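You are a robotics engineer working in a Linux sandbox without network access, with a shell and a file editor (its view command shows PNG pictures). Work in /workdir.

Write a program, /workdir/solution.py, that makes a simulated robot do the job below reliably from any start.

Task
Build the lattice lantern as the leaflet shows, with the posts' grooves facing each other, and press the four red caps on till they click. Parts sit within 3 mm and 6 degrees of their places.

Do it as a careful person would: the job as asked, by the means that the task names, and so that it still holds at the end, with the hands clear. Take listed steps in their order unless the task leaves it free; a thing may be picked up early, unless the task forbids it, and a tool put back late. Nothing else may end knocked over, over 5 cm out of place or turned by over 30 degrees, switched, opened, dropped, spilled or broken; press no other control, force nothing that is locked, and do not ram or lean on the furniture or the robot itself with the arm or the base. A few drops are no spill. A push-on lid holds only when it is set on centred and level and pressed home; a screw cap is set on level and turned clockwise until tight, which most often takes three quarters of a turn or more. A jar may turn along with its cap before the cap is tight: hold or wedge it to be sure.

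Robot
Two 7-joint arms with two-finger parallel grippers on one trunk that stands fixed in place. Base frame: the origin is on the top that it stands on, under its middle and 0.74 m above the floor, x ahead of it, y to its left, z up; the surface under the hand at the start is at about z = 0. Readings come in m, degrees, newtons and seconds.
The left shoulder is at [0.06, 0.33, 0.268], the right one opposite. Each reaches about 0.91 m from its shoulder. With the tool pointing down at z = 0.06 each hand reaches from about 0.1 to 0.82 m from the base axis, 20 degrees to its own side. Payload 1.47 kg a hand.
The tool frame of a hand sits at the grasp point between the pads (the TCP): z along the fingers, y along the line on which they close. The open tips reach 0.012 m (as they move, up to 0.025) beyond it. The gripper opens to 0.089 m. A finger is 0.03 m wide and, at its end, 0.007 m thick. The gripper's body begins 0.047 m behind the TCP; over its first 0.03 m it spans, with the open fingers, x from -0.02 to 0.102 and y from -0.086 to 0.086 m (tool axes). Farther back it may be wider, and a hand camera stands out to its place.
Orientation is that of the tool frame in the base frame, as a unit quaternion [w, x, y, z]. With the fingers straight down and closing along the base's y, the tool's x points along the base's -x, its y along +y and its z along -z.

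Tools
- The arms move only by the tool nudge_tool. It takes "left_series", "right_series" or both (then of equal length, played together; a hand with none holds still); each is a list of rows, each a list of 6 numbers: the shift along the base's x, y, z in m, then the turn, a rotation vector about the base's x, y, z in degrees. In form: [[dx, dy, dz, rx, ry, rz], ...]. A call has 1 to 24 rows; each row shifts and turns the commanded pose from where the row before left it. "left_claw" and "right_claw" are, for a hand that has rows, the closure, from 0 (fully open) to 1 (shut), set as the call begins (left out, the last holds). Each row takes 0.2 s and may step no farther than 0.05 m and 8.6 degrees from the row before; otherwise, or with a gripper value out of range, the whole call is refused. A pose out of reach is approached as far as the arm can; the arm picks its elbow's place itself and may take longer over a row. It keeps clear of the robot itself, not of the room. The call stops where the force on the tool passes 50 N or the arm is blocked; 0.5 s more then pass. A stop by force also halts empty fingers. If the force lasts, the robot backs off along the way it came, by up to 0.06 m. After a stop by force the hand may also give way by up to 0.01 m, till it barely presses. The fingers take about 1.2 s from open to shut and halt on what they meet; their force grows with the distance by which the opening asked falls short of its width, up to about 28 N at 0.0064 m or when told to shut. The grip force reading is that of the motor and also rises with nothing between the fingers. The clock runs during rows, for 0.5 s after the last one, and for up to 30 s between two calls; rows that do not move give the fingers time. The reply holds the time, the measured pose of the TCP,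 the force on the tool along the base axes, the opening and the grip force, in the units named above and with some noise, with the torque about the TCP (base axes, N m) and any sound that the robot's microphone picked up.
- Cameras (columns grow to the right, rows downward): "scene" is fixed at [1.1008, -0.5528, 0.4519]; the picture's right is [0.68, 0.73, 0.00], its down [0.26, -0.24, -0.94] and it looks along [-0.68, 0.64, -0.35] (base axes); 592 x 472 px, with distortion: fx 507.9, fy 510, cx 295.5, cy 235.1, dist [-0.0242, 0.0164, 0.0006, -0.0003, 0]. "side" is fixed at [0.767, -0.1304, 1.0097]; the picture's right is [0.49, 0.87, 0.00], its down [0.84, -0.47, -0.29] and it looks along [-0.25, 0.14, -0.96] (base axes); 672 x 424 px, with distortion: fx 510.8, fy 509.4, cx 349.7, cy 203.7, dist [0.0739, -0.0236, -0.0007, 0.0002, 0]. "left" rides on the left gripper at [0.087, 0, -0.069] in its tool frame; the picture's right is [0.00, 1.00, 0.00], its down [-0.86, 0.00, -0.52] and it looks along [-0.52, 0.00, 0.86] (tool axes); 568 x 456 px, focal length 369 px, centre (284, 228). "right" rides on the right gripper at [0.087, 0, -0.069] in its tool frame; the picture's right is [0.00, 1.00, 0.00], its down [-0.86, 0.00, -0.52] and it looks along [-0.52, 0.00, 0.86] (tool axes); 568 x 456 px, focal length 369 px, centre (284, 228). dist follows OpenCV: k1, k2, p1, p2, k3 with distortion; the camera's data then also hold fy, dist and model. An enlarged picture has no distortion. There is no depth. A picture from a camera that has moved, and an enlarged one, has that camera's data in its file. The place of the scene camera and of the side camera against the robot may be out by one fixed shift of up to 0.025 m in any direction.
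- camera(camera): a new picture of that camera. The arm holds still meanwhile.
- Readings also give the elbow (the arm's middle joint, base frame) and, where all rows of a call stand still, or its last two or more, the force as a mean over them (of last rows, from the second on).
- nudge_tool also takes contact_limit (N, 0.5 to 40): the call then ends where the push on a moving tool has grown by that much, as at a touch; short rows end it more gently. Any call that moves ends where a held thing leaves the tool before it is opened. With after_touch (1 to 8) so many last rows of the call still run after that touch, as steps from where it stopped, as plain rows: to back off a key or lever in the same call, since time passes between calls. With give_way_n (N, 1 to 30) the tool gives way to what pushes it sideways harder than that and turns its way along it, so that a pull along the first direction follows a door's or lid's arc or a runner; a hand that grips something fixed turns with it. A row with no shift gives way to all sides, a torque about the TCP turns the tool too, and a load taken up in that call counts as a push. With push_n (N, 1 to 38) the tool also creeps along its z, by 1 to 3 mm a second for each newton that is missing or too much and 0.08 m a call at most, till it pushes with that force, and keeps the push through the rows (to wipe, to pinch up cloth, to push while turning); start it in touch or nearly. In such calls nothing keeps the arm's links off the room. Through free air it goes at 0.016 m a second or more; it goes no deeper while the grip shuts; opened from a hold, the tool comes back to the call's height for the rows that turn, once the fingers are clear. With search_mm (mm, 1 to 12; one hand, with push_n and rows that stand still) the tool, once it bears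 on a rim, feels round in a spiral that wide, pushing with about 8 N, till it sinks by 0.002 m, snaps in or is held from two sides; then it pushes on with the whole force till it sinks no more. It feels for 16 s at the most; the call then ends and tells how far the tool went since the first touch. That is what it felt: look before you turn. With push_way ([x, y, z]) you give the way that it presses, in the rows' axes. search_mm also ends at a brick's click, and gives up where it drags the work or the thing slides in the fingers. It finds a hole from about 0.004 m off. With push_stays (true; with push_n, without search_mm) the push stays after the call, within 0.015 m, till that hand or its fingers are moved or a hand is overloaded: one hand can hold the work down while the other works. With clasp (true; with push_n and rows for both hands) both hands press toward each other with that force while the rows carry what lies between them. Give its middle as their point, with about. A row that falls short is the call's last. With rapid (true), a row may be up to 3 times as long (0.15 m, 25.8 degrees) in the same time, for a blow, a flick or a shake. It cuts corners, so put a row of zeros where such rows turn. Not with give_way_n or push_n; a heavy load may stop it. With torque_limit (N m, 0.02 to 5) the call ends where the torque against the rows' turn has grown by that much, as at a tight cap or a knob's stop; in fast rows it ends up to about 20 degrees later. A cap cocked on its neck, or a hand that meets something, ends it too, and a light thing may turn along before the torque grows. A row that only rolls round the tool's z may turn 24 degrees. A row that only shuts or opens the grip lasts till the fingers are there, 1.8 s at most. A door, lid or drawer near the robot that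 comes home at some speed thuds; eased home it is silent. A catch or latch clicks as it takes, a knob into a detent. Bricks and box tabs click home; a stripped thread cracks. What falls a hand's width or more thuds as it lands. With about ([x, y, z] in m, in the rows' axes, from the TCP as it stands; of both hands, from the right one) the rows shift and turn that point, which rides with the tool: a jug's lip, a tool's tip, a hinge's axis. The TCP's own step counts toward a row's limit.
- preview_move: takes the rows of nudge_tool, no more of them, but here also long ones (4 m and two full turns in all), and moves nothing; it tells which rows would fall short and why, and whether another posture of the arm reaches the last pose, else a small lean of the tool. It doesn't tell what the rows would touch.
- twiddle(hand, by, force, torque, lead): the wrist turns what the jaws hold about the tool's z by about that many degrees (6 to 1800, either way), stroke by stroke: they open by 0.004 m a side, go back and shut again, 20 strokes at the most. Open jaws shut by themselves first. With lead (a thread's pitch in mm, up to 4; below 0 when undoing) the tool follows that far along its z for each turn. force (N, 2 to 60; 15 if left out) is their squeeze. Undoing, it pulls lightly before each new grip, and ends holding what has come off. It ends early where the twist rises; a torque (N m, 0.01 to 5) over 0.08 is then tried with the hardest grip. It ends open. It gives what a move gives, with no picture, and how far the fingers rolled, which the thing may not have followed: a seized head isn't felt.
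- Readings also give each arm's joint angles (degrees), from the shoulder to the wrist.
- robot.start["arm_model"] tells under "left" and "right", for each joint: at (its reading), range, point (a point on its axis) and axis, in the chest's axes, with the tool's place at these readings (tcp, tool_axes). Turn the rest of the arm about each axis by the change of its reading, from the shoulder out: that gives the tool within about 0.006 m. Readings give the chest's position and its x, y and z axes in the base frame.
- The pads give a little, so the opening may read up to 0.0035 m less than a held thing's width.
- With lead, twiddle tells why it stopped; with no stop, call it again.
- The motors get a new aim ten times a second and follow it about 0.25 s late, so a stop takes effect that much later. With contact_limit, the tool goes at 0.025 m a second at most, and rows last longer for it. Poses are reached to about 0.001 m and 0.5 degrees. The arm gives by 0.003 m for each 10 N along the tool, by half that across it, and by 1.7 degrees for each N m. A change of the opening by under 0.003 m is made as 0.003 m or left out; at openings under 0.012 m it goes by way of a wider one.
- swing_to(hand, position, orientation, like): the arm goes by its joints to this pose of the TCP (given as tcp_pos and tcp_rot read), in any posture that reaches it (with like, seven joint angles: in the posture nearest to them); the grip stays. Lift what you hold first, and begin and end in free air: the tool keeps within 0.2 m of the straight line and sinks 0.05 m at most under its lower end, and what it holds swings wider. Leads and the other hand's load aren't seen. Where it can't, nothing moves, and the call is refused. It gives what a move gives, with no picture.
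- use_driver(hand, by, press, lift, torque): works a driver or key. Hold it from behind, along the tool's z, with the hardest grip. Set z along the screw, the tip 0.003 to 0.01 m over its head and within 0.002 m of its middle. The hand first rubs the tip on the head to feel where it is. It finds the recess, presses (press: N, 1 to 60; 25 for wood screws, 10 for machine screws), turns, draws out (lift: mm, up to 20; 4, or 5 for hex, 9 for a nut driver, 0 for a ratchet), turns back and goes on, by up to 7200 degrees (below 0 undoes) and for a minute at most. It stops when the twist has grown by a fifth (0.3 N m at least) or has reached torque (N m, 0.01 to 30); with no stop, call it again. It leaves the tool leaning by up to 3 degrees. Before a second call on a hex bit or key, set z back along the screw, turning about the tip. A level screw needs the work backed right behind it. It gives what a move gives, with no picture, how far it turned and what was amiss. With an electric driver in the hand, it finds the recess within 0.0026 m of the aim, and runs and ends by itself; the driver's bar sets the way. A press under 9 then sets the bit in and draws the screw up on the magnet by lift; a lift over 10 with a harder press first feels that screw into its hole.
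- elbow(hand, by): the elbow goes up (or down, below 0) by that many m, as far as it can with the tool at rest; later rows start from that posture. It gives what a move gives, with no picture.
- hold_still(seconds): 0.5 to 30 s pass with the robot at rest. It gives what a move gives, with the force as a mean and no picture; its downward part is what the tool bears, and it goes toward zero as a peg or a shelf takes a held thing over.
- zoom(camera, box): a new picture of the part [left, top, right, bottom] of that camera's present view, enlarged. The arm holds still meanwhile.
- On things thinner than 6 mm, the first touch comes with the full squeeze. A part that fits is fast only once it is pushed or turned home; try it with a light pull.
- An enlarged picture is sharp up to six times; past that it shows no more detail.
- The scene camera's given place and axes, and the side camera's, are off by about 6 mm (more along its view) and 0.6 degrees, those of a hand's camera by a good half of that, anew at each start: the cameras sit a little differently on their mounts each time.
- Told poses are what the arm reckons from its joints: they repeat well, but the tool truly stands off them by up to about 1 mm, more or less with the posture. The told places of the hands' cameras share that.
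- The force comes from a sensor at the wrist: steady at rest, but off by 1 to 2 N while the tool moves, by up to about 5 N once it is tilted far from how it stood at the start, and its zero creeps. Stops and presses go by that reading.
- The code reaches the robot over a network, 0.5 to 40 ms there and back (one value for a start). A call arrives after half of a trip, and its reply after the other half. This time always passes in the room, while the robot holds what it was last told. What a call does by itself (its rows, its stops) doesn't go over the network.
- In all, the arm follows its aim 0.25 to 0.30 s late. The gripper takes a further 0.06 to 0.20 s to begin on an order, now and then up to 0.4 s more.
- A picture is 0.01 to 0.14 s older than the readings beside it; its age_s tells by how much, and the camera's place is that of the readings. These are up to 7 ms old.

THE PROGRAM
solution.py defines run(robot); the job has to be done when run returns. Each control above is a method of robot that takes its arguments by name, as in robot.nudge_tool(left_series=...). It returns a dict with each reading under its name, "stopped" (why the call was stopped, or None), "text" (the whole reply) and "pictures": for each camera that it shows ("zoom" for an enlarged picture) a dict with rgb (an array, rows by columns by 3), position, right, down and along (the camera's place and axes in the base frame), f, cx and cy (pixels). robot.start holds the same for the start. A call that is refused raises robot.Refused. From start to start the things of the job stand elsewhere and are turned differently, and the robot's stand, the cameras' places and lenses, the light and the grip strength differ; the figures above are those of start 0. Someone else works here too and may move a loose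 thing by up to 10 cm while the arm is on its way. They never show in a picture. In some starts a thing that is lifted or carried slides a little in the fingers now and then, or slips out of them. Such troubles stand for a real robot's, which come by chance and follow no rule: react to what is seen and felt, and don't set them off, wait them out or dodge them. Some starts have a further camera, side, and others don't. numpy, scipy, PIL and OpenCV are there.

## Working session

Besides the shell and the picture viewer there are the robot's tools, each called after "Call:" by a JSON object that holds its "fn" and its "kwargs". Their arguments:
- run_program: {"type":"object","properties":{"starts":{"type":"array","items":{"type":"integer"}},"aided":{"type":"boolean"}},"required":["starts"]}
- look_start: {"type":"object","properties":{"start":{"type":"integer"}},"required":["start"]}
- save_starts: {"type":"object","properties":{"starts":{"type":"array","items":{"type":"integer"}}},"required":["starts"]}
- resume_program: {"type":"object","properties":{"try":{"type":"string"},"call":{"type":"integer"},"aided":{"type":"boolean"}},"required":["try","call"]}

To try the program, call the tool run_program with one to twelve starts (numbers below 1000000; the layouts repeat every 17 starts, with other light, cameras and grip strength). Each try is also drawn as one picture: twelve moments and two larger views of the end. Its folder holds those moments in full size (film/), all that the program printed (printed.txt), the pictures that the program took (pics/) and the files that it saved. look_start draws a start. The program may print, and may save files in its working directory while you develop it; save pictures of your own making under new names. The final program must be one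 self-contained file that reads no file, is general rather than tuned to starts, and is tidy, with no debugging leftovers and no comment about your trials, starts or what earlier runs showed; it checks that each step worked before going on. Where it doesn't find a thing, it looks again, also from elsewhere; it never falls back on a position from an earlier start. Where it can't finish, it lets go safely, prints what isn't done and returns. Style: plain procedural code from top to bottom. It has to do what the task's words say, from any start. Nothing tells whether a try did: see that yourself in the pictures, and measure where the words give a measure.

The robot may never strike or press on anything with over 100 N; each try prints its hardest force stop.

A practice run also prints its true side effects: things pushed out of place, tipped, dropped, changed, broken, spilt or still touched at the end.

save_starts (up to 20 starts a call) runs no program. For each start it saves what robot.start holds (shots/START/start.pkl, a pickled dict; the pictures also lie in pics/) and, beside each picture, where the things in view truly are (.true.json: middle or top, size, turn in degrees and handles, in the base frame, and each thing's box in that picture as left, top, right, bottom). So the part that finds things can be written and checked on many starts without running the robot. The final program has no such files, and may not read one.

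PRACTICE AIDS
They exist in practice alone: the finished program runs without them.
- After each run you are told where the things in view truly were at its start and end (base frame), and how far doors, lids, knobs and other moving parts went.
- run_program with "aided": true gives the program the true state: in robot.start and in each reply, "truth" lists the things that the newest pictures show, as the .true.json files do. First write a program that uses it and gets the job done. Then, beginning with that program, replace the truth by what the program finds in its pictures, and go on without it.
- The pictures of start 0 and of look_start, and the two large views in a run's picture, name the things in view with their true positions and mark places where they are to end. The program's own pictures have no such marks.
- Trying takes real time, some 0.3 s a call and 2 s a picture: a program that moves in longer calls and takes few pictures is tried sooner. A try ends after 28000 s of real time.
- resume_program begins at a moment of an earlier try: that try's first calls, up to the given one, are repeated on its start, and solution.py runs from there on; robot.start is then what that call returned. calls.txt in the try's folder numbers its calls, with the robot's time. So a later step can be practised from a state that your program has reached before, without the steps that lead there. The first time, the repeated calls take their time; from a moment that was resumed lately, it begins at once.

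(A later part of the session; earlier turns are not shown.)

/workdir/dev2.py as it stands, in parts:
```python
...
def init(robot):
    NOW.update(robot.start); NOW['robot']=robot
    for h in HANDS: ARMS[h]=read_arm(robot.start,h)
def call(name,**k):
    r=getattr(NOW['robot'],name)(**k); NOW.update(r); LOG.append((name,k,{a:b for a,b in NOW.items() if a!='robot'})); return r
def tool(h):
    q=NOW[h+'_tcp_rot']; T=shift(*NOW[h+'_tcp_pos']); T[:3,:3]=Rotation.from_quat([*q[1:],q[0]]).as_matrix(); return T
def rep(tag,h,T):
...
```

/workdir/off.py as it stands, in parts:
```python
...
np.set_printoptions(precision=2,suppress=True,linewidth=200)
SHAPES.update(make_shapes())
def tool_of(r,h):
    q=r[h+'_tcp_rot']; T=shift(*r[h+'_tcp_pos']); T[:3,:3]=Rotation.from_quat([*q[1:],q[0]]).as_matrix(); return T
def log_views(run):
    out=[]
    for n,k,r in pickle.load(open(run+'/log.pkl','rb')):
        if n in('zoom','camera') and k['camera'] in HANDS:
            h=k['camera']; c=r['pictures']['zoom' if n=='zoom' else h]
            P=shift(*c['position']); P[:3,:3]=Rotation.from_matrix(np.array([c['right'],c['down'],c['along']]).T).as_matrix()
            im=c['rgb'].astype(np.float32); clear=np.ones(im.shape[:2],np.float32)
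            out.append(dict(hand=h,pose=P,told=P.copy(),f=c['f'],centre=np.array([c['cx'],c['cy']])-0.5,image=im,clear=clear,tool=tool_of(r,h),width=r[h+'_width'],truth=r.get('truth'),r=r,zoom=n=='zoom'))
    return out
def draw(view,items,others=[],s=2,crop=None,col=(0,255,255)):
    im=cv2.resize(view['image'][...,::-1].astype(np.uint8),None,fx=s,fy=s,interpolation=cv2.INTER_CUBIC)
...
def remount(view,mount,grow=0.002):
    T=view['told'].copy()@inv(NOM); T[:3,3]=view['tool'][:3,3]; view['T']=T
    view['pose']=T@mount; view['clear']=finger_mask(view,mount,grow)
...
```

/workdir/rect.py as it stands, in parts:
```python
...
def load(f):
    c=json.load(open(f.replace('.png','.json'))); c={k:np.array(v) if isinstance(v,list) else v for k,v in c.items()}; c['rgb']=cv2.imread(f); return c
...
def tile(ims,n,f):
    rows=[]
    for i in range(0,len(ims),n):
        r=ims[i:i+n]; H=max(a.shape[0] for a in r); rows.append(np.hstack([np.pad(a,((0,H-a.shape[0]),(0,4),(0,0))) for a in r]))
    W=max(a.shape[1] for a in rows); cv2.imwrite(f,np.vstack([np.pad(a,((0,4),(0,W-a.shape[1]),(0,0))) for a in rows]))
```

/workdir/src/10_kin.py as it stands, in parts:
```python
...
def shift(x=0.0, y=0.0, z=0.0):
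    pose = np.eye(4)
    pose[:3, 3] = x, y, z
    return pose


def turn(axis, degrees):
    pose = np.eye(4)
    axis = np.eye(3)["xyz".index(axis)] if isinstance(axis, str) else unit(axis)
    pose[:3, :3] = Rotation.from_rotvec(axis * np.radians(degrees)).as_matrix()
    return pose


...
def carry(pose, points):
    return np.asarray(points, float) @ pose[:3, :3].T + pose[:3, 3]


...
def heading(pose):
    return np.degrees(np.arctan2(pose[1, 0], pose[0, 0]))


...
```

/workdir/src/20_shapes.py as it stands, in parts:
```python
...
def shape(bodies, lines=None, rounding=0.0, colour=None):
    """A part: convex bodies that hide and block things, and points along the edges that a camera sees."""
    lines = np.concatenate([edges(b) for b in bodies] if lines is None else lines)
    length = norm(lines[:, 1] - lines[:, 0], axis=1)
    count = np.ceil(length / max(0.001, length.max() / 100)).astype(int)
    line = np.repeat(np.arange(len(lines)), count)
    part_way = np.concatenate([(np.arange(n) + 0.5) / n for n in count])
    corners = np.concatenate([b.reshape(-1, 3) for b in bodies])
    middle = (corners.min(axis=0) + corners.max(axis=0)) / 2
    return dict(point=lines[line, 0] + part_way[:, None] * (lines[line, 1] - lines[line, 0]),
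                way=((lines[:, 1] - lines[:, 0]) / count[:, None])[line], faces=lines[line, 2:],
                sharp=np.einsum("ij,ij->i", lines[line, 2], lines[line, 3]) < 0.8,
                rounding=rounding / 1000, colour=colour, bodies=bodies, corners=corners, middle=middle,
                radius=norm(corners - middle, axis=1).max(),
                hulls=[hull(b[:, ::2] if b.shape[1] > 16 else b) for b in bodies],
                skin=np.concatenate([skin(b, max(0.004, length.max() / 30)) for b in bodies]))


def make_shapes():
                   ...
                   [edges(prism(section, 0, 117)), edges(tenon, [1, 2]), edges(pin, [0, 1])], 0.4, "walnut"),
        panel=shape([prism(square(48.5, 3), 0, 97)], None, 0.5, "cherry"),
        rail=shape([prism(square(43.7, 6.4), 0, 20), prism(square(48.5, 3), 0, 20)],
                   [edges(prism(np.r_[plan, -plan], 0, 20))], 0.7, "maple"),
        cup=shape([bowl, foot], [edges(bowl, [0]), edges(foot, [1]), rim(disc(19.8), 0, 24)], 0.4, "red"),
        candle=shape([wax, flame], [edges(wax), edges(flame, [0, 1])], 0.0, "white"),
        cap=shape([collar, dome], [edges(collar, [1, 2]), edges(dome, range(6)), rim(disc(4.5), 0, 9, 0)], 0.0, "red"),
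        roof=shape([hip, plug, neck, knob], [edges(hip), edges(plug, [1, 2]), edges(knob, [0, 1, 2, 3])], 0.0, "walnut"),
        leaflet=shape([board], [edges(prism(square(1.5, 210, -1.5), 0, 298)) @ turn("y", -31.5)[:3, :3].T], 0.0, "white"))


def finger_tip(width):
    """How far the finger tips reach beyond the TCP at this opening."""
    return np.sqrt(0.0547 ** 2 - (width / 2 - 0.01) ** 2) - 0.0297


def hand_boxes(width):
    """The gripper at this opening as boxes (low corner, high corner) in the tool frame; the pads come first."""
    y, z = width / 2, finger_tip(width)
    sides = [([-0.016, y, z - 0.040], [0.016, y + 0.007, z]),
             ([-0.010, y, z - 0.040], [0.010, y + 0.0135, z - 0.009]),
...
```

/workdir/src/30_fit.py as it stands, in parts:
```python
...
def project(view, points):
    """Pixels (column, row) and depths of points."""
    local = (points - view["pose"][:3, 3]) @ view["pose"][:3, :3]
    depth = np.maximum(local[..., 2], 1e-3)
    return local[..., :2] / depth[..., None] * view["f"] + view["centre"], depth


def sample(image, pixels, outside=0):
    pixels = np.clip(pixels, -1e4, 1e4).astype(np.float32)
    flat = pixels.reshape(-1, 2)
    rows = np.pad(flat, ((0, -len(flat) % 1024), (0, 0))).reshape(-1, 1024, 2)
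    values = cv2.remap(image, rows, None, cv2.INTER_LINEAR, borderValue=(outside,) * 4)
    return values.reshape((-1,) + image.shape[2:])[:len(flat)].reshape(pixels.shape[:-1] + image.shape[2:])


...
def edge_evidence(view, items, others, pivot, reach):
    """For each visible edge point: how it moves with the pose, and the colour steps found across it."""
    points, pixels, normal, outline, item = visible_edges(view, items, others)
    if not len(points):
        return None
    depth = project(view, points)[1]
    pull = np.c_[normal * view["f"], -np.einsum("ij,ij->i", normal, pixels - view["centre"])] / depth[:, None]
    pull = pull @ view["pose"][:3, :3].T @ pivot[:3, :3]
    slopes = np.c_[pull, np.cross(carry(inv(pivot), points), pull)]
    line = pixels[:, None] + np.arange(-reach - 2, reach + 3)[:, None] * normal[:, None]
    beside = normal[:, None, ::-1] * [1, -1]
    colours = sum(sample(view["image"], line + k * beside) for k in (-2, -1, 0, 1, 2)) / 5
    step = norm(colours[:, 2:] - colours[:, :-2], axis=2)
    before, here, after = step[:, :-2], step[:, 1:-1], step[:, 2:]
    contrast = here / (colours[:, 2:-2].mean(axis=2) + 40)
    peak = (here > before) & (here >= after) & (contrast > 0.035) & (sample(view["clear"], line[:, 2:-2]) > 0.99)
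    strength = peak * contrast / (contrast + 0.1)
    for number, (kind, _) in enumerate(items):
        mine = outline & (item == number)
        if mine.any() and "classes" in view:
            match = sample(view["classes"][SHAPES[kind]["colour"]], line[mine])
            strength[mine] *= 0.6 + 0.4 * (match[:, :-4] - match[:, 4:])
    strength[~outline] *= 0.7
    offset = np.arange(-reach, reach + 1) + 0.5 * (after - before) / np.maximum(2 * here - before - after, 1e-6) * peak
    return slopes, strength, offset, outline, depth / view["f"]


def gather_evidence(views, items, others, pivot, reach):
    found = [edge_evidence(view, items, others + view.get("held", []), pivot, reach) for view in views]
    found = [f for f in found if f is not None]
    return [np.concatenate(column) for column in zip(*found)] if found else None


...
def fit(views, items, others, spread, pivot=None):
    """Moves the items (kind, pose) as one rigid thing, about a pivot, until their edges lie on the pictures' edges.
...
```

```bash
cd /workdir && cat > src/00_head.py <<'EOF'
"""Builds the lattice lantern of the leaflet with two arms and their hand cameras.

Each part is found by its colour, measured by fitting its edges to two close pictures, gripped, measured again in
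the hand, felt into its seat and checked there. Poses are 4 x 4 matrices in the base frame; lengths are in metres
and angles in degrees unless said otherwise.
"""
import cv2
import numpy as np
from numpy.linalg import inv, norm
from scipy.optimize import least_squares
from scipy.spatial import ConvexHull
from scipy.spatial.transform import Rotation

HANDS = ("left", "right")
ELBOW_STRAIGHT = 26       # joint 4 reads about this with the arm stretched out
MAT_TOP = 0.012

# Colours as log(red / green), log(blue / green) and log brightness, less the mat's: in light, in shade, tolerance.
COLOURS = dict(mat=((0.0, 0.0, 0.3), (0.02, 0.0, -0.8), 0.06),
               white=((0.17, 0.01, 1.0), (0.135, -0.04, -0.2), 0.045),
               maple=((0.18, -0.05, 1.0), (0.225, -0.165, -0.1), 0.058),
               oak=((0.285, -0.23, 0.6), (0.33, -0.33, -0.6), 0.06),
               walnut=((0.28, -0.04, -0.1), (0.44, -0.19, -1.3), 0.08),
               cherry=((0.51, -0.25, 0.3), (0.59, -0.36, -0.9), 0.09),
               red=((0.7, -0.02, 0.1), (1.15, -0.14, -1.2), 0.17))

ARMS = {}                 # hand -> kinematic model, camera mount and what it holds
SHAPES = {}               # kind of part -> geometry
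PARTS = []                # what has been found: kind, pose and, once it is built in, its seat
ROOM = {}                 # the mat, the racks and the height maps that motions are checked against
NOW = {}                  # the robot and its newest readings


EOF
cat > src/35_detect.py <<'EOF'
# ---------------------------------------------------------------- finding parts by colour

def tones(image):
    return np.log(cv2.GaussianBlur(image, (0, 0), 0.9) + 4) @ np.float32([[1, 0, 1 / 3], [-1, -1, 1 / 3], [0, 1, 1 / 3]])


def greenish(tone):
    return (tone[..., 0] < -0.1) & (np.abs(tone[..., 1]) < 0.12) & (tone[..., 2] > 3.6)


def likeness(view, colour):
    """For each pixel, from 0 to 1, how much it looks like this colour."""
    if colour not in view:
        light, shade, tolerance = COLOURS[colour]
        scale = np.float32([1, 1, 0.07]) / tolerance
        off = (tones(view["image"]) - ARMS[view["hand"]]["mat tone"] - np.float32(light)) * scale
        way = np.float32(np.subtract(shade, light)) * scale
        off -= np.clip(off @ way / (way @ way), 0, 1)[..., None] * way
        view[colour] = 1 / (1 + np.einsum("ijk,ijk->ij", off, off) ** 3)
    return view[colour]


def ground(points):
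    """The height of the mat or the table under points."""
    local = (points[..., :2] - ROOM["mat"][:2, 3]) @ ROOM["mat"][:2, :2]
    return MAT_TOP * (np.abs(local) < ROOM["mat size"] / 2).all(axis=-1)


def grid(centre, half, cell):
    """Points on the table, in rows along x, that cover a rectangle about a pose."""
    x, y = np.meshgrid(np.arange(-half[0], half[0], cell), np.arange(-half[1], half[1], cell), indexing="ij")
    return carry(centre, np.stack([x, y, 0 * x], axis=2)) * [1, 1, 0]


def find_mat(views):
    """Sets the mat's pose (its y along the long side) and size. Returns whether a mat was seen."""
    points = grid(shift(0.45, 0), (0.6, 0.9), 0.004) + [0, 0, MAT_TOP]
    seen = np.zeros(points.shape[:2], np.uint8)
    for view in views:
        green = np.float32(greenish(tones(view["image"]))) * view["clear"]
        seen |= sample(green, project(view, points)[0]) > 0.5
    seen = cv2.morphologyEx(seen, cv2.MORPH_OPEN, np.ones((3, 3), np.uint8))
    count, label = cv2.connectedComponents(cv2.dilate(seen, np.ones((15, 15), np.uint8)))
    sizes = np.bincount(label[seen > 0], minlength=count)
    if sizes.max() < 1500:
        return False
    middle, size, yaw = cv2.minAreaRect(np.float32(points[(label == sizes.argmax()) & (seen > 0)][:, :2] * 1000))
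    yaw = (yaw + 90 * (size[0] > size[1]) + 90) % 180 - 90
    ROOM.update({"mat": shift(*np.array(middle) / 1000) @ turn("z", yaw), "mat size": np.sort(size) / 1000 + 0.004})
    return True


def outside(kind, points):
    """About how far points (in the part's frame) lie outside the part; below 0 inside it."""
    return np.min([(points @ planes[:, :3].T + planes[:, 3]).max(axis=-1) for planes in SHAPES[kind]["hulls"]], axis=0)


def resting(kind, tilt):
    """The part turned by tilt and set down with its middle over the origin."""
    middle, low = carry(tilt, SHAPES[kind]["middle"]), carry(tilt, SHAPES[kind]["corners"])[:, 2].min()
    return shift(-middle[0], -middle[1], -low) @ tilt


def probes(kind, up):
    """Points just inside a part, and points just beside it when its direction up is upright."""
    rng = np.random.default_rng(0)
    points = rng.choice(SHAPES[kind]["skin"], 3000) + rng.normal(size=(3000, 3)) * 0.004
    off = outside(kind, points)
    beside = (off > 0.003) & (np.abs(outside(kind, points + 0.001 * up) - off) < 0.0007)
    return points[off < -0.0012][:48], points[beside][:48]


def occupancy(views, colour, points, others):
    """From 0 to 1, how far the views that see these points agree that the colour is there."""
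    total, count, least = np.zeros((3,) + points.shape[:-1], np.float32)
    for view, cover in zip(views, others):
        match, clear = np.moveaxis(sample(np.dstack([likeness(view, colour), view["clear"] * (1 - cover)]),
                                          project(view, points)[0]), -1, 0)
        total, count, least = total + match * clear, count + clear, np.maximum(least, (1 - match) * clear)
    return np.where(count > 0.5, (total / np.maximum(count, 0.5) + 1 - least) / 2, 0.25).astype(np.float32)


def silhouette(view, items):
    mask = np.zeros(view["clear"].shape, np.uint8)
    for kind, pose in items:
        for body in SHAPES[kind]["bodies"]:
            pixels, depth = project(view, carry(pose, body.reshape(-1, 3)))
            if depth.min() > 0.01:
                cv2.fillConvexPoly(mask, cv2.convexHull(np.rint(pixels).astype(np.int32)), 1)
    return cv2.dilate(mask, np.ones((3, 3), np.uint8))


def covers(views, kind, others):
    """For each view, the pixels that other parts take up: those of the same colour, and the tall ones."""
    others = [(k, pose) for k, pose in others if SHAPES[k]["colour"] == SHAPES[kind]["colour"] and k != "leaflet"
              or carry(pose, SHAPES[k]["middle"])[2] > 0.055 and k != "leaflet"]
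    return [silhouette(view, others + view["held"]) for view in views]


def colour_score(views, kind, pose, covered):
    inner, beside = probes(kind, pose[2, :3])
    seen = occupancy(views, SHAPES[kind]["colour"], carry(pose, np.r_[inner, beside]), covered)
    return seen[:len(inner)].mean() - seen[len(inner):].mean()


def candidates(views, kind, covered, centre, half):
    """Rough poses of a part at rest within a rectangle, with their colour scores, the best first."""
    cell = max(0.002, SHAPES[kind]["radius"] / 35)
    points = grid(centre, np.add(half, SHAPES[kind]["radius"]), cell)
    points[..., 2] = ground(points)
    layers, found = {}, []
    for tilt, yaws in SHAPES[kind]["rests"]:
        rest = resting(kind, tilt)
        inner, beside = probes(kind, rest[2, :3])
        weights = np.r_[np.full(len(inner), 1 / len(inner)), np.full(len(beside), -1 / len(beside))]
        yaws = np.arange(0, yaws, np.clip(0.25 / SHAPES[kind]["radius"], 4, 15))
        pad = int(SHAPES[kind]["radius"] / cell) + 10
        rows, columns = points.shape[:2]
        scores = np.zeros((len(yaws), rows, columns), np.float32)
        for score, yaw in zip(scores, yaws):
            for weight, (x, y, z) in zip(weights, carry(turn("z", yaw) @ rest, np.r_[inner, beside])):
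                level, i, j = round(z / 0.008), round(x / cell) + pad, round(y / cell) + pad
                if level not in layers:
                    raised = points + [0, 0, level * 0.008]
                    layers[level] = np.pad(occupancy(views, SHAPES[kind]["colour"], raised, covered), pad)
                score += np.float32(weight) * layers[level][i:i + rows, j:j + columns]
        best = scores.max(axis=0)
        for i, j in np.argwhere((best > 0.25) & (best >= cv2.dilate(best, np.ones((11, 11), np.uint8)))):
            yaw = heading(centre) + yaws[scores[:, i, j].argmax()]
            found.append((best[i, j], shift(*points[i, j]) @ turn("z", yaw) @ rest))
    return sorted(found, key=lambda entry: -entry[0])


def overlap(a, b):
    """The share of item a that lies inside item b."""
    return np.mean(outside(b[0], carry(inv(b[1]) @ a[1], probes(a[0], np.zeros(3))[0])) < 0.002)


def find(views, kind, count, others, centre, half):
    """The poses of up to count parts of this kind that the views show within a rectangle, besides the others."""
    covered = covers(views, kind, others)
    fitted = []
    for _, pose in candidates(views, kind, covered, centre, half)[:3 * count + 3]:
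        motion, support, _ = fit(views, [(kind, pose)], others, SHAPES[kind]["doubt"])
        score = support + colour_score(views, kind, motion @ pose, covered)
        fitted.append((score, motion @ pose))
    poses = []
    for score, pose in sorted(fitted, key=lambda entry: -entry[0]):
        if score > 0.8 and all(overlap((kind, pose), other) < 0.2 for other in others + [(kind, p) for p in poses]):
            poses.append(pose)
            DEBUG.append((kind, score))
    return poses[:count]


EOF
python - <<'EOF'
s=open('/workdir/src/20_shapes.py').read()
s=s.replace('''    return dict(
        base=shape(''','''    SHAPES.update(
        base=shape(''')
s=s.replace('''0.0, "white"))


def finger_tip''','''0.0, "white"))
    up, side, lying = np.eye(4), turn("x", 90), turn("y", 90)
    rests = dict(base=[(up, 90)], frame=[(up, 90)], post=[(up, 90), (lying, 360)], panel=[(up, 180), (side, 90)],
                 rail=[(up, 180), (side, 180)], cup=[(up, 1), (side @ side, 1), (lying, 360)],
                 candle=[(up, 1), (lying, 360)], cap=[(up, 1), (lying, 360)],
                 roof=[(up, 90), (turn("y", 135), 360)], leaflet=[(up, 360)])
    for kind, form in SHAPES.items():
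        tilt = 1 if kind in ("base", "leaflet") else 3 if kind in ("frame", "post", "panel") else 9
        form.update(rests=rests[kind], doubt=(3, 3, 4, tilt, tilt, 4) if kind != "leaflet" else (10, 10, 2, 1, 1, 3))


def finger_tip''')
open('/workdir/src/20_shapes.py','w').write(s)
s=open('/workdir/src/30_fit.py').read()
s=s.replace('''if mine.any() and "classes" in view:
            match = sample(view["classes"][SHAPES[kind]["colour"]], line[mine])''','''if mine.any():
            match = sample(likeness(view, SHAPES[kind]["colour"]), line[mine])''')
s=s.replace('view.get("held", [])','view["held"]')
open('/workdir/src/30_fit.py','w').write(s)
s=open('/workdir/off.py').read()
s=s.replace("SHAPES.update(make_shapes())","make_shapes(); DEBUG=[]")
s=s.replace("out.append(dict(hand=h,","out.append(dict(held=[],hand=h,")
s=s.replace("    return out\ndef draw","""    for h in HANDS:
        t=np.concatenate([tones(v['image'])[::4,::4].reshape(-1,3) for v in out if v['hand']==h] or [np.zeros((1,3))])
        ARMS.setdefault(h,{})['mat tone']=np.median(t[greenish(t)],axis=0)
    return out
def draw""")
open('/workdir/off.py','w').write(s)
EOF
cat > /tmp/t10.py <<'EOF'
exec(open('/workdir/off.py').read())
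for s in range(17):
    st=pickle.load(open('shots/%d/start.pkl'%s,'rb')); V=[]
    for k,c in st['pictures'].items():
        P=shift(*c['position']); P[:3,:3]=np.array([c['right'],c['down'],c['along']]).T
        if k!='side': V.append(dict(pose=P,f=c['f'],centre=np.array([c['cx'],c['cy']]),image=np.float32(c['rgb']),clear=np.ones(c['rgb'].shape[:2],np.float32)))
    print(s,find_mat(V),ROOM['mat'][:2,3],round(heading(ROOM['mat']),1),ROOM['mat size'])
M=pickle.load(open('mounts007.pkl','rb'))
ims=[]
for st in (17,20,21,24,25,27,29,30):
  V=log_views('runs/007_start%d'%st)
  for v in V: remount(v,M[st,v['hand']])
  V=[V[i] for i in (0,1,9,8)]
  find_mat(V); print(st,ROOM['mat'][:2,3]*1e3,round(heading(ROOM['mat']),1),ROOM['mat size']*1e3)
  items=[]; DEBUG.clear(); T=[]
  for kind,n in (('base',1),('frame',1),('post',4),('panel',4),('roof',1),('cup',1),('candle',1),('rail',4),('cap',4),('leaflet',1)):
    t=time.time(); P=find(V,kind,n,items,ROOM['mat'],ROOM['mat size']/2+0.12); items+=[(kind,p) for p in P]
    print('   ',kind,len(P),'/',n,np.array([d[1] for d in DEBUG if d[0]==kind]),'%.1fs'%(time.time()-t),end=';')
  print()
  ims+=[draw(v,items,s=1) for v in V[:3]]
tile(ims[:12],3,'v/a.png'); tile(ims[12:],3,'v/b.png')
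EOF
python /tmp/t10.py
```

```text
0 True [0.47 0.02] 0.0 [0.32 0.8 ]
1 True [0.47 0.02] 0.0 [0.34 0.8 ]
2 True [0.48 0.02] -1.0 [0.32 0.81]
3 True [0.46 0.02] 0.0 [0.34 0.81]
4 True [0.46 0.01] 0.0 [0.33 0.8 ]
5 True [0.46 0.01] 0.0 [0.33 0.8 ]
6 True [0.47 0.02] 0.0 [0.34 0.81]
7 True [ 0.47 -0.08] 1.1 [0.35 0.8 ]
8 True [0.47 0.02] 0.4 [0.33 0.8 ]
9 True [0.47 0.02] 0.0 [0.34 0.8 ]
10 True [0.48 0.02] 0.0 [0.34 0.79]
11 True [0.47 0.02] 0.0 [0.34 0.8 ]
12 True [0.53 0.16] 0.4 [0.36 0.82]
13 True [0.49 0.05] -43.9 [0.33 0.79]
14 True [0.47 0.02] 0.0 [0.33 0.79]
15 True [0.66 0.05] -0.8 [0.65 1.01]
16 True [0.51 0.16] 0.0 [0.34 0.8 ]
17 [466.  22.] 0.0 [332. 800.]
    base 1 / 1 [1.65 1.49] 0.5s;    frame 1 / 1 [1.84] 0.5s;    post 4 / 4 [1.35 1.31 1.26 1.15 0.82] 2.0s;    panel 4 / 4 [1.64 1.6  1.21 1.18 0.95 0.86 0.86] 1.8s;    roof 1 / 1 [0.98 0.93] 1.4s;    cup 1 / 1 [1.76 1.01 0.83] 0.8s;    candle 1 / 1 [1.44 1.01 0.85] 0.9s;    rail 4 / 4 [1.86 1.79 1.78 1.4  0.81] 1.5s;    cap 4 / 4 [1.83 1.72 1.61 1.48] 1.0s;    leaflet 0 / 1 [] 0.5s;
20 [464.  20.] 0.0 [328. 796.]
    base 1 / 1 [1.63 1.49] 0.5s;    frame 1 / 1 [1.83] 0.5s;    post 4 / 4 [1.29 1.28 1.16 1.14 0.91 0.87 0.8  0.8 ] 1.8s;    panel 4 / 4 [1.69 1.56 1.3  1.09 1.03 1.02 0.82] 1.5s;    roof 1 / 1 [1.41] 1.4s;    cup 1 / 1 [1.58] 0.8s;    candle 1 / 1 [1.5  1.07] 0.9s;    rail 4 / 4 [1.82 1.74 1.62 1.45] 1.4s;    cap 4 / 4 [1.72 1.59 1.57 1.42] 1.0s;    leaflet 0 / 1 [] 0.3s;
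21 [462.99  14.72] -0.3 [330.13 800.22]
    base 1 / 1 [1.66 1.49 0.85] 0.4s;    frame 1 / 1 [1.83] 0.4s;    post 4 / 4 [1.36 1.31 1.29 1.22 0.86 0.82] 1.8s;    panel 4 / 4 [1.68 1.59 1.25 1.13 0.8 ] 1.5s;    roof 1 / 1 [1.49] 1.3s;    cup 1 / 1 [1.8] 0.8s;    candle 1 / 1 [1.54 0.99] 0.7s;    rail 4 / 4 [1.94 1.9  1.72 1.67 0.94 0.85] 1.3s;    cap 4 / 4 [1.78 1.61 1.59 1.31] 0.9s;    leaflet 0 / 1 [] 0.3s;
24 [464. -80.] 0.0 [328. 796.]
    base 1 / 1 [1.66 1.51 1.05 0.81] 0.4s;    frame 1 / 1 [1.86] 0.4s;    post 4 / 4 [1.39 1.29 1.23 1.01 0.97 0.95 0.88 0.85] 1.7s;    panel 4 / 4 [1.62 1.6  1.3  1.15 1.11 0.96 0.92 0.83] 1.3s;    roof 1 / 1 [1.04] 1.1s;    cup 1 / 1 [1.73 0.96 0.84] 0.7s;    candle 1 / 1 [1.44 0.93] 0.7s;    rail 4 / 4 [1.92 1.78 1.59 1.31 1.07] 1.3s;    cap 4 / 4 [1.84 1.82 1.56 1.21] 0.8s;    leaflet 0 / 1 [] 0.3s;
25 [464.  20.] 0.0 [328. 796.]
    base 1 / 1 [1.64 1.52 0.94 0.89] 0.5s;    frame 1 / 1 [1.81] 0.4s;    post 4 / 4 [1.58 1.35 1.34 1.23 0.91 0.89 0.86] 2.0s;    panel 4 / 4 [1.68 1.63 1.24 1.23 1.05 0.99 0.82] 1.5s;    roof 1 / 1 [1.43] 1.3s;    cup 1 / 1 [1.8] 0.7s;    candle 1 / 1 [1.47 1.22 0.85] 0.7s;    rail 4 / 4 [1.92 1.88 1.69 1.51 0.91] 1.2s;    cap 4 / 4 [1.86 1.85 1.81 1.39] 0.9s;    leaflet 0 / 1 [] 0.4s;
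27 [464.  20.] 0.0 [328. 796.]
    base 1 / 1 [1.69 1.44 0.92 0.83] 0.4s;    frame 1 / 1 [1.77] 0.4s;    post 4 / 4 [1.61 1.32 1.27 1.09 0.9  0.89 0.88 0.81] 1.6s;    panel 4 / 4 [1.58 1.55 1.24 1.16 1.08 1.   0.83] 1.2s;    roof 1 / 1 [1.51] 1.1s;    cup 1 / 1 [1.43 0.91] 0.6s;    candle 1 / 1 [1.51 1.13] 0.7s;    rail 4 / 4 [1.91 1.82 1.81 1.8  0.85 0.85] 1.1s;    cap 4 / 4 [1.86 1.81 1.56 1.49] 0.8s;    leaflet 0 / 1 [] 0.4s;
29 [516. 170.] 0.0 [328. 800.]
    base 1 / 1 [1.66 1.52] 0.4s;    frame 1 / 1 [1.79 0.9 ] 0.4s;    post 4 / 4 [1.38 1.25 1.15 1.09 0.88 0.87 0.86 0.86] 1.7s;    panel 4 / 4 [1.7  1.59 1.42 1.27 1.1  1.05 0.94] 1.3s;    roof 1 / 1 [1.47] 1.1s;    cup 1 / 1 [1.69 0.85] 0.6s;    candle 1 / 1 [1.56 0.99] 0.7s;    rail 4 / 4 [1.87 1.83 1.79 1.51 0.97] 1.2s;    cap 4 / 4 [1.84 1.66 1.56 1.45] 0.7s;    leaflet 0 / 1 [] 0.4s;
30 [484.  38.] -45.0 [332.1  801.62]
    base 1 / 1 [1.63 1.54] 0.4s;    frame 1 / 1 [1.84 0.92] 0.4s;    post 4 / 4 [1.36 1.29 1.18 1.17 0.87 0.85 0.82] 1.7s;    panel 4 / 4 [1.67 1.65 1.2  1.18 1.12 0.92 0.9 ] 1.3s;    roof 1 / 1 [1.36] 1.2s;    cup 1 / 1 [1.78 1.03 0.94] 0.7s;    candle 1 / 1 [1.48 1.04] 0.7s;    rail 4 / 4 [1.83 1.76 1.74 1.44 0.92 0.82] 1.3s;    cap 4 / 4 [1.85 1.83 1.54 1.41] 0.8s;    leaflet 0 / 1 [] 0.3s;
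```

View /workdir/v/a.png

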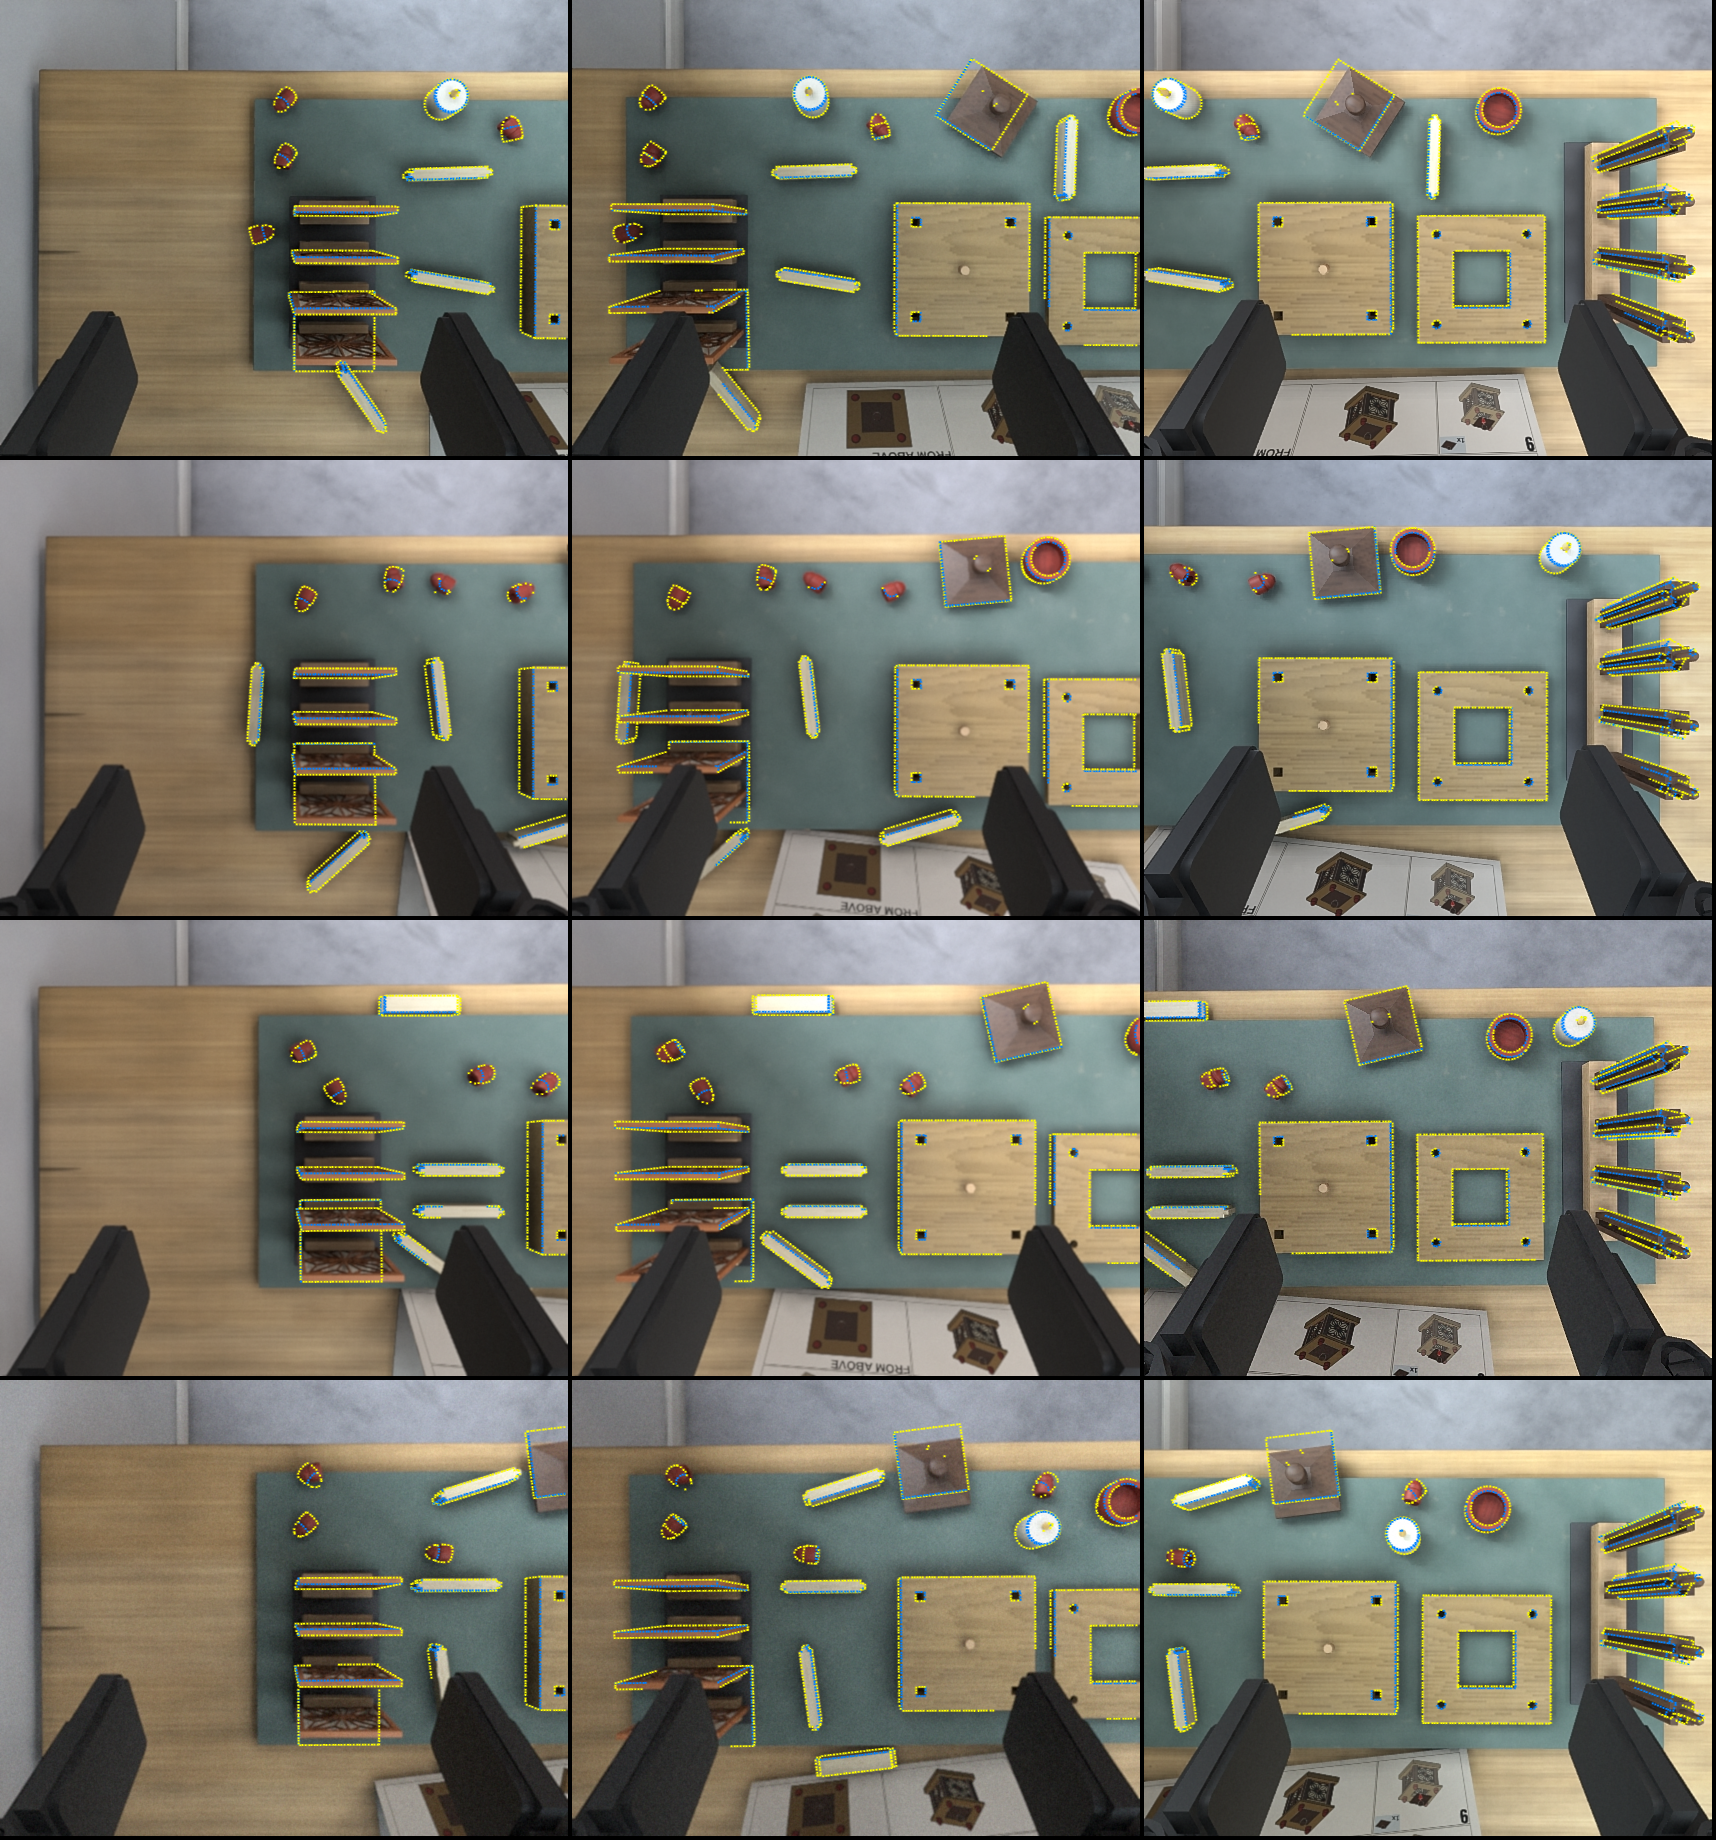

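```bash
cd /workdir && python - <<'EOF'
s=open('/workdir/src/35_detect.py').read()
a=s.index('def ground(points)'); b=s.index('def outside(kind')
s=s[:a]+'''def ground(points):
    """The height of the mat or the table under points."""
    local = (points[..., :2] - ROOM["mat"][:2, 3]) @ ROOM["mat"][:2, :2]
    return MAT_TOP * (np.abs(local) < MAT_HALF).all(axis=-1)


def grid(centre, half, cell):
    """Points on the table, in rows along x, that cover a rectangle about a pose."""
    x, y = np.meshgrid(np.arange(-half[0], half[0], cell), np.arange(-half[1], half[1], cell), indexing="ij")
    return carry(centre, np.stack([x, y, 0 * x], axis=2)) * [1, 1, 0]


def find_mat(views, near, doubt, yaws):
    """The mat's pose (its y along the long side), looked for within doubt of a pose and at these turns from it."""
    cell = doubt / 30
    size = tuple(np.rint(2 * MAT_HALF[::-1] / cell).astype(int))
    greens = [np.float32(greenish(tones(view["image"]))) * view["clear"] for view in views]
    best = (0, None)
    for yaw in yaws:
        points = grid(near @ turn("z", yaw), MAT_HALF + doubt, cell) + [0, 0, MAT_TOP]
        seen = np.max([sample(green, project(view, points)[0]) for view, green in zip(views, greens)], axis=0)
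        score = cv2.blur(seen, size, borderType=cv2.BORDER_CONSTANT)
        score -= 0.5 * cv2.blur(seen, (size[0] + 4, size[1] + 4), borderType=cv2.BORDER_CONSTANT)
        if score.max() > best[0]:
            middle = points[score > score.max() - 1e-4].mean(axis=0)
            best = (score.max(), shift(*middle[:2]) @ turn("z", heading(near) + yaw))
    return best[1] if best[0] > 0.08 else None


'''+s[b:]
a=s.index('def silhouette(view'); 
s=s[:a]+'''def silhouette(view, items):
    mask = np.zeros(view["clear"].shape, np.uint8)
    for kind, pose in items:
        for body in SHAPES[kind]["bodies"]:
            pixels, depth = project(view, carry(pose, body.reshape(-1, 3)))
            if depth.min() > 0.01:
                cv2.fillConvexPoly(mask, cv2.convexHull(np.rint(pixels).astype(np.int32)), 1)
    return mask


def openings(views, kind, others):
    """For each view, the pixels left free by the fingers, by tall parts and by other parts of this one's colour."""
    others = [(k, pose) for k, pose in others if k not in ("leaflet", "rack") and
              (SHAPES[k]["colour"] == SHAPES[kind]["colour"] or carry(pose, SHAPES[k]["middle"])[2] > 0.055)]
    return [view["clear"] * (1 - cv2.dilate(silhouette(view, others + view["held"]), np.ones((3, 3), np.uint8)))
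            for view in views]


def colour_score(views, kind, pose, free):
    """How much of the part's colour the views show within its outline, less half of that just around it."""
    sums = np.zeros((2, 2))
    for view, clear in zip(views, free):
        inner = silhouette(view, [(kind, pose)])
        around = cv2.dilate(inner, np.ones((11, 11), np.uint8)) - cv2.dilate(inner, np.ones((5, 5), np.uint8))
        for row, mask in zip(sums, (inner, around)):
            row += cv2.mean(likeness(view, SHAPES[kind]["colour"]) * clear, mask)[0] * mask.sum(), np.vdot(mask, clear)
    return np.dot(sums[:, 0] / (sums[:, 1] + 20), [1, -0.5])


def candidates(views, kind, free, centre, half, most):
    """Rough poses of a part at rest within a rectangle: the best for each way that it can lie, and how odd that is."""
    cell = max(0.002, SHAPES[kind]["radius"] / 35)
    points = grid(centre, np.add(half, SHAPES[kind]["radius"]), cell)
    points[..., 2] = ground(points)
    rows, columns = points.shape[:2]
    pad = int(SHAPES[kind]["radius"] / cell) + 10
    layers, found = {}, []
    for tilt, yaws, oddness in SHAPES[kind]["rests"]:
        rest = resting(kind, tilt)
        inner, beside = probes(kind, rest[2, :3])
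        weights = np.r_[np.full(len(inner), 1 / len(inner)), np.full(len(beside), -0.7 / len(beside))]
        yaws = np.arange(0, yaws, np.clip(0.25 / SHAPES[kind]["radius"], 4, 15))
        scores = np.zeros((len(yaws), rows, columns), np.float32)
        for score, yaw in zip(scores, yaws):
            for weight, (x, y, z) in zip(weights, carry(turn("z", yaw) @ rest, np.r_[inner, beside])):
                level, i, j = round(z / 0.008), round(x / cell) + pad, round(y / cell) + pad
                if level not in layers:
                    raised = points + [0, 0, level * 0.008]
                    layers[level] = np.pad(occupancy(views, SHAPES[kind]["colour"], raised, free), pad)
                score += np.float32(weight) * layers[level][i:i + rows, j:j + columns]
        best = scores.max(axis=0)
        peaks = np.argwhere((best > 0.3) & (best >= cv2.dilate(best, np.ones((11, 11), np.uint8))))
        for i, j in sorted(peaks, key=lambda peak: -best[tuple(peak)])[:most]:
            yaw = heading(centre) + yaws[scores[:, i, j].argmax()]
            found.append((shift(*points[i, j]) @ turn("z", yaw) @ rest, oddness))
    return found


def overlap(a, b):
    """The share of item a that lies inside item b."""
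    return np.mean(outside(b[0], carry(inv(b[1]) @ a[1], probes(a[0], np.zeros(3))[0])) < 0.002)


def find(views, kind, count, others, centre, half):
    """The poses of up to count parts of this kind that the views show within a rectangle, besides the others."""
    free = openings(views, kind, others)
    fitted = []
    for pose, oddness in candidates(views, kind, free, centre, half, 2 * count + 2):
        motion, support, _ = fit(views, [(kind, pose)], others, SHAPES[kind]["doubt"])
        fitted.append((support + colour_score(views, kind, motion @ pose, free) - oddness, motion @ pose, oddness))
    poses = []
    for score, pose, oddness in sorted(fitted, key=lambda entry: -entry[0]):
        if score > 0.8 and all(overlap((kind, pose), other) < 0.2 for other in others + [(kind, p) for p in poses]):
            poses.append(pose)
            DEBUG.append((kind, score, oddness))
    return poses[:count]


'''
s=s.replace('''def occupancy(views, colour, points, others):''','def occupancy(views, colour, points, free):')
s=s.replace('''    for view, cover in zip(views, others):
        match, clear = np.moveaxis(sample(np.dstack([likeness(view, colour), view["clear"] * (1 - cover)]),
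                                          project(view, points)[0]), -1, 0)
''','''    for view, clear in zip(views, free):
        pixels = project(view, points)[0]
        match, clear = sample(likeness(view, colour), pixels), sample(clear, pixels)
''')
open('/workdir/src/35_detect.py','w').write(s)
s=open('/workdir/src/20_shapes.py').read()
a=s.index('    rests = dict(base'); b=s.index('    for kind, form in SHAPES.items()')
s=s[:a]+'''    rests = dict(base=[(up, 90, 0)], frame=[(up, 90, 0)], post=[(up, 90, 0), (lying, 360, 0.2)],
                 panel=[(up, 180, 0), (side, 90, 0.3)], rail=[(up, 180, 0), (side, 180, 0.05)],
                 cup=[(up, 1, 0), (side @ side, 1, 0.1), (lying, 360, 0.1)], candle=[(up, 1, 0), (lying, 360, 0.1)],
                 cap=[(lying, 360, 0), (up, 1, 0.1)], roof=[(up, 90, 0), (turn("y", 135), 360, 0.2)],
                 leaflet=[(up, 360, 0)])
'''+s[b:]
open('/workdir/src/20_shapes.py','w').write(s)
s=open('/workdir/src/00_head.py').read()
s=s.replace("MAT_TOP = 0.012\n","MAT_TOP = 0.012\nMAT_HALF = np.array([0.165, 0.4])\n")
open('/workdir/src/00_head.py','w').write(s)
s=open('/tmp/t10.py').read()
s=s.replace("print(s,find_mat(V),ROOM['mat'][:2,3],round(heading(ROOM['mat']),1),ROOM['mat size'])","m=find_mat(V,shift(0.45,0),0.4,np.arange(-90,90,3)); print(s,m[:2,3],round(heading(m),1),end='; ')")
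s=s.replace("find_mat(V); print(st,ROOM['mat'][:2,3]*1e3,round(heading(ROOM['mat']),1),ROOM['mat size']*1e3)","t=time.time(); m=find_mat(V,shift(0.45,0),0.4,np.arange(-90,90,3)); ROOM['mat']=find_mat(V,m,0.06,np.arange(-4,4.1,0.5)); print(st,ROOM['mat'][:2,3]*1e3,round(heading(ROOM['mat']),1),time.time()-t)")
s=s.replace("ROOM['mat size']/2","MAT_HALF").replace("(('base',1),('frame',1)","(('frame',1),('base',1)").replace("np.array([d[1] for d in DEBUG if d[0]==kind])","' '.join('%.2f%s'%(d[1],'*' if d[2] else '') for d in DEBUG if d[0]==kind)")
open('/tmp/t10.py','w').write(s)
EOF
python /tmp/t10.py
```

```text
0 [0.46 0.03] 0.0; 1 [0.47 0.03] 0.0; 2 [0.48 0.01] 0.0; 3 [0.46 0.03] 0.0; 4 [0.46 0.01] 0.0; 5 [0.47 0.01] 3.0; 6 [0.47 0.03] 0.0; 7 [ 0.48 -0.08] 3.0; 8 [0.47 0.03] 0.0; 9 [0.47 0.03] 0.0; 10 [0.48 0.03] 0.0; 11 [0.47 0.03] 0.0; 12 [0.53 0.15] 3.0; 13 [0.5  0.06] -45.0; 14 [0.47 0.03] 0.0; 15 [0.51 0.17] 0.0; 16 [0.51 0.17] 0.0; 17 [466.    21.67] 0.0 0.3139338493347168
    frame 1 / 1 1.76 1.48 0.81 0.4s;    base 1 / 1 1.76 1.15 1.14 0.4s;    post 4 / 4 1.55 1.50 1.48 1.27 0.87 0.86 2.1s;    panel 4 / 4 1.70 1.70 1.58 1.26 1.6s;    roof 1 / 1 1.85 0.84 1.4s;    cup 1 / 1 1.84 0.9s;    candle 1 / 1 1.69 1.15 0.94 0.91 0.9s;    rail 4 / 4 1.82 1.80 1.75 1.68 0.98 0.87 1.6s;    cap 4 / 4 1.76 1.67 1.64 1.39 0.8s;    leaflet 0 / 1  0.5s;
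20 [465.    20.67] 0.0 0.29961562156677246
    frame 1 / 1 1.76 1.48 0.93 0.4s;    base 1 / 1 1.77 1.22 1.11 0.3s;    post 4 / 4 1.50 1.50 1.34 1.26 0.89 2.0s;    panel 4 / 4 1.70 1.66 1.65 1.34 1.4s;    roof 1 / 1 1.82 0.94 1.4s;    cup 1 / 1 1.72 1.0s;    candle 1 / 1 1.70 1.17 0.81 0.9s;    rail 4 / 4 1.85 1.77 1.75 1.64 0.98 0.92 1.5s;    cap 4 / 4 1.68 1.35* 1.34 1.31* 0.8s;    leaflet 0 / 1  0.3s;
21 [463.33  15.  ] 0.0 0.2970883846282959
    frame 1 / 1 1.77 1.43 0.90 0.4s;    base 1 / 1 1.78 1.23 1.13 0.84 0.4s;    post 4 / 4 1.56 1.54 1.49 1.31 0.89 0.85 2.1s;    panel 4 / 4 1.71 1.68 1.57 1.34 1.4s;    roof 1 / 1 1.88 1.04 1.5s;    cup 1 / 1 1.83 1.0s;    candle 1 / 1 1.74 1.01 0.94 0.8s;    rail 4 / 4 1.90 1.86 1.80 1.70 1.09* 0.94 0.87 1.5s;    cap 4 / 4 1.66 1.41 1.37 1.26 0.7s;    leaflet 0 / 1  0.2s;
24 [463.15 -78.71] -0.0 0.3071608543395996
    frame 1 / 1 1.80 1.48 0.80 0.4s;    base 1 / 1 1.78 1.22 0.90 0.4s;    post 4 / 4 1.53 1.43 1.30 1.22 1.01 0.84 2.0s;    panel 4 / 4 1.73 1.69 1.63 1.32 1.3s;    roof 1 / 1 1.25 0.97 0.82* 1.4s;    cup 1 / 1 1.83 1.0s;    candle 1 / 1 1.71 1.16 0.8s;    rail 4 / 4 1.87 1.82 1.70 1.66 1.16 1.06 0.86 1.6s;    cap 4 / 4 1.75 1.72 1.33 1.29 0.9s;    leaflet 0 / 1  0.3s;
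25 [465.    21.67] 0.0 0.326047420501709
    frame 1 / 1 1.75 1.43 0.87 0.4s;    base 1 / 1 1.76 1.34 1.06 0.85 0.4s;    post 4 / 4 1.73 1.49 1.48 1.33 0.90 2.2s;    panel 4 / 4 1.76 1.70 1.63 1.34 1.5s;    roof 1 / 1 1.89 0.96 0.88 1.4s;    cup 1 / 1 1.83 1.0s;    candle 1 / 1 1.43* 1.16 0.99 0.9s;    rail 4 / 4 1.88 1.86 1.84 1.61 0.97* 0.93* 1.6s;    cap 4 / 4 1.75 1.71 1.69 1.30 0.9s;    leaflet 0 / 1  0.4s;
27 [465.    21.67] 0.0 0.34688687324523926
    frame 1 / 1 1.71 1.45 0.4s;    base 1 / 1 1.80 1.15 1.06 0.3s;    post 4 / 4 1.51 1.40 1.36 1.19 0.92 0.89 0.81 1.9s;    panel 4 / 4 1.74 1.67 1.59 1.39 0.81* 1.4s;    roof 1 / 1 1.89 0.94 0.85 1.4s;    cup 1 / 1 1.41 1.0s;    candle 1 / 1 1.73 1.03 0.91 0.88 0.9s;    rail 4 / 4 1.87 1.84 1.83 1.78 0.94* 0.93 0.89* 1.5s;    cap 4 / 4 1.77 1.68 1.35 1.35 0.9s;    leaflet 0 / 1  0.4s;
29 [516.67 171.33] 0.0 0.31474733352661133
    frame 1 / 1 1.71 1.34 0.84 0.4s;    base 1 / 1 1.76 1.19 0.93 0.4s;    post 4 / 4 1.67 1.43 1.41 1.31 0.88 2.0s;    panel 4 / 4 1.78 1.73 1.66 1.43 0.83* 1.6s;    roof 1 / 1 1.84 1.4s;    cup 1 / 1 1.73 1.0s;    candle 1 / 1 1.77 1.17 1.07 0.92 0.9s;    rail 4 / 4 1.81 1.79 1.78 1.66 1.07 0.87* 1.7s;    cap 4 / 4 1.75 1.52 1.42 1.40 0.8s;    leaflet 0 / 1  0.4s;
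30 [484.88  37.71] -45.0 0.3282897472381592
    frame 1 / 1 1.77 1.47 0.99 0.4s;    base 1 / 1 1.77 1.25 0.88 0.4s;    post 4 / 4 1.49 1.33 1.31 1.24 0.91 0.91 0.83 0.80 2.1s;    panel 4 / 4 1.71 1.69 1.52 1.25 1.5s;    roof 1 / 1 1.83 1.4s;    cup 1 / 1 1.83 1.0s;    candle 1 / 1 1.73 1.05* 0.8s;    rail 4 / 4 1.75 1.72 1.71 1.46 1.13 0.81 1.6s;    cap 4 / 4 1.77 1.69 1.41 1.33 0.7s;    leaflet 0 / 1  0.4s;
```

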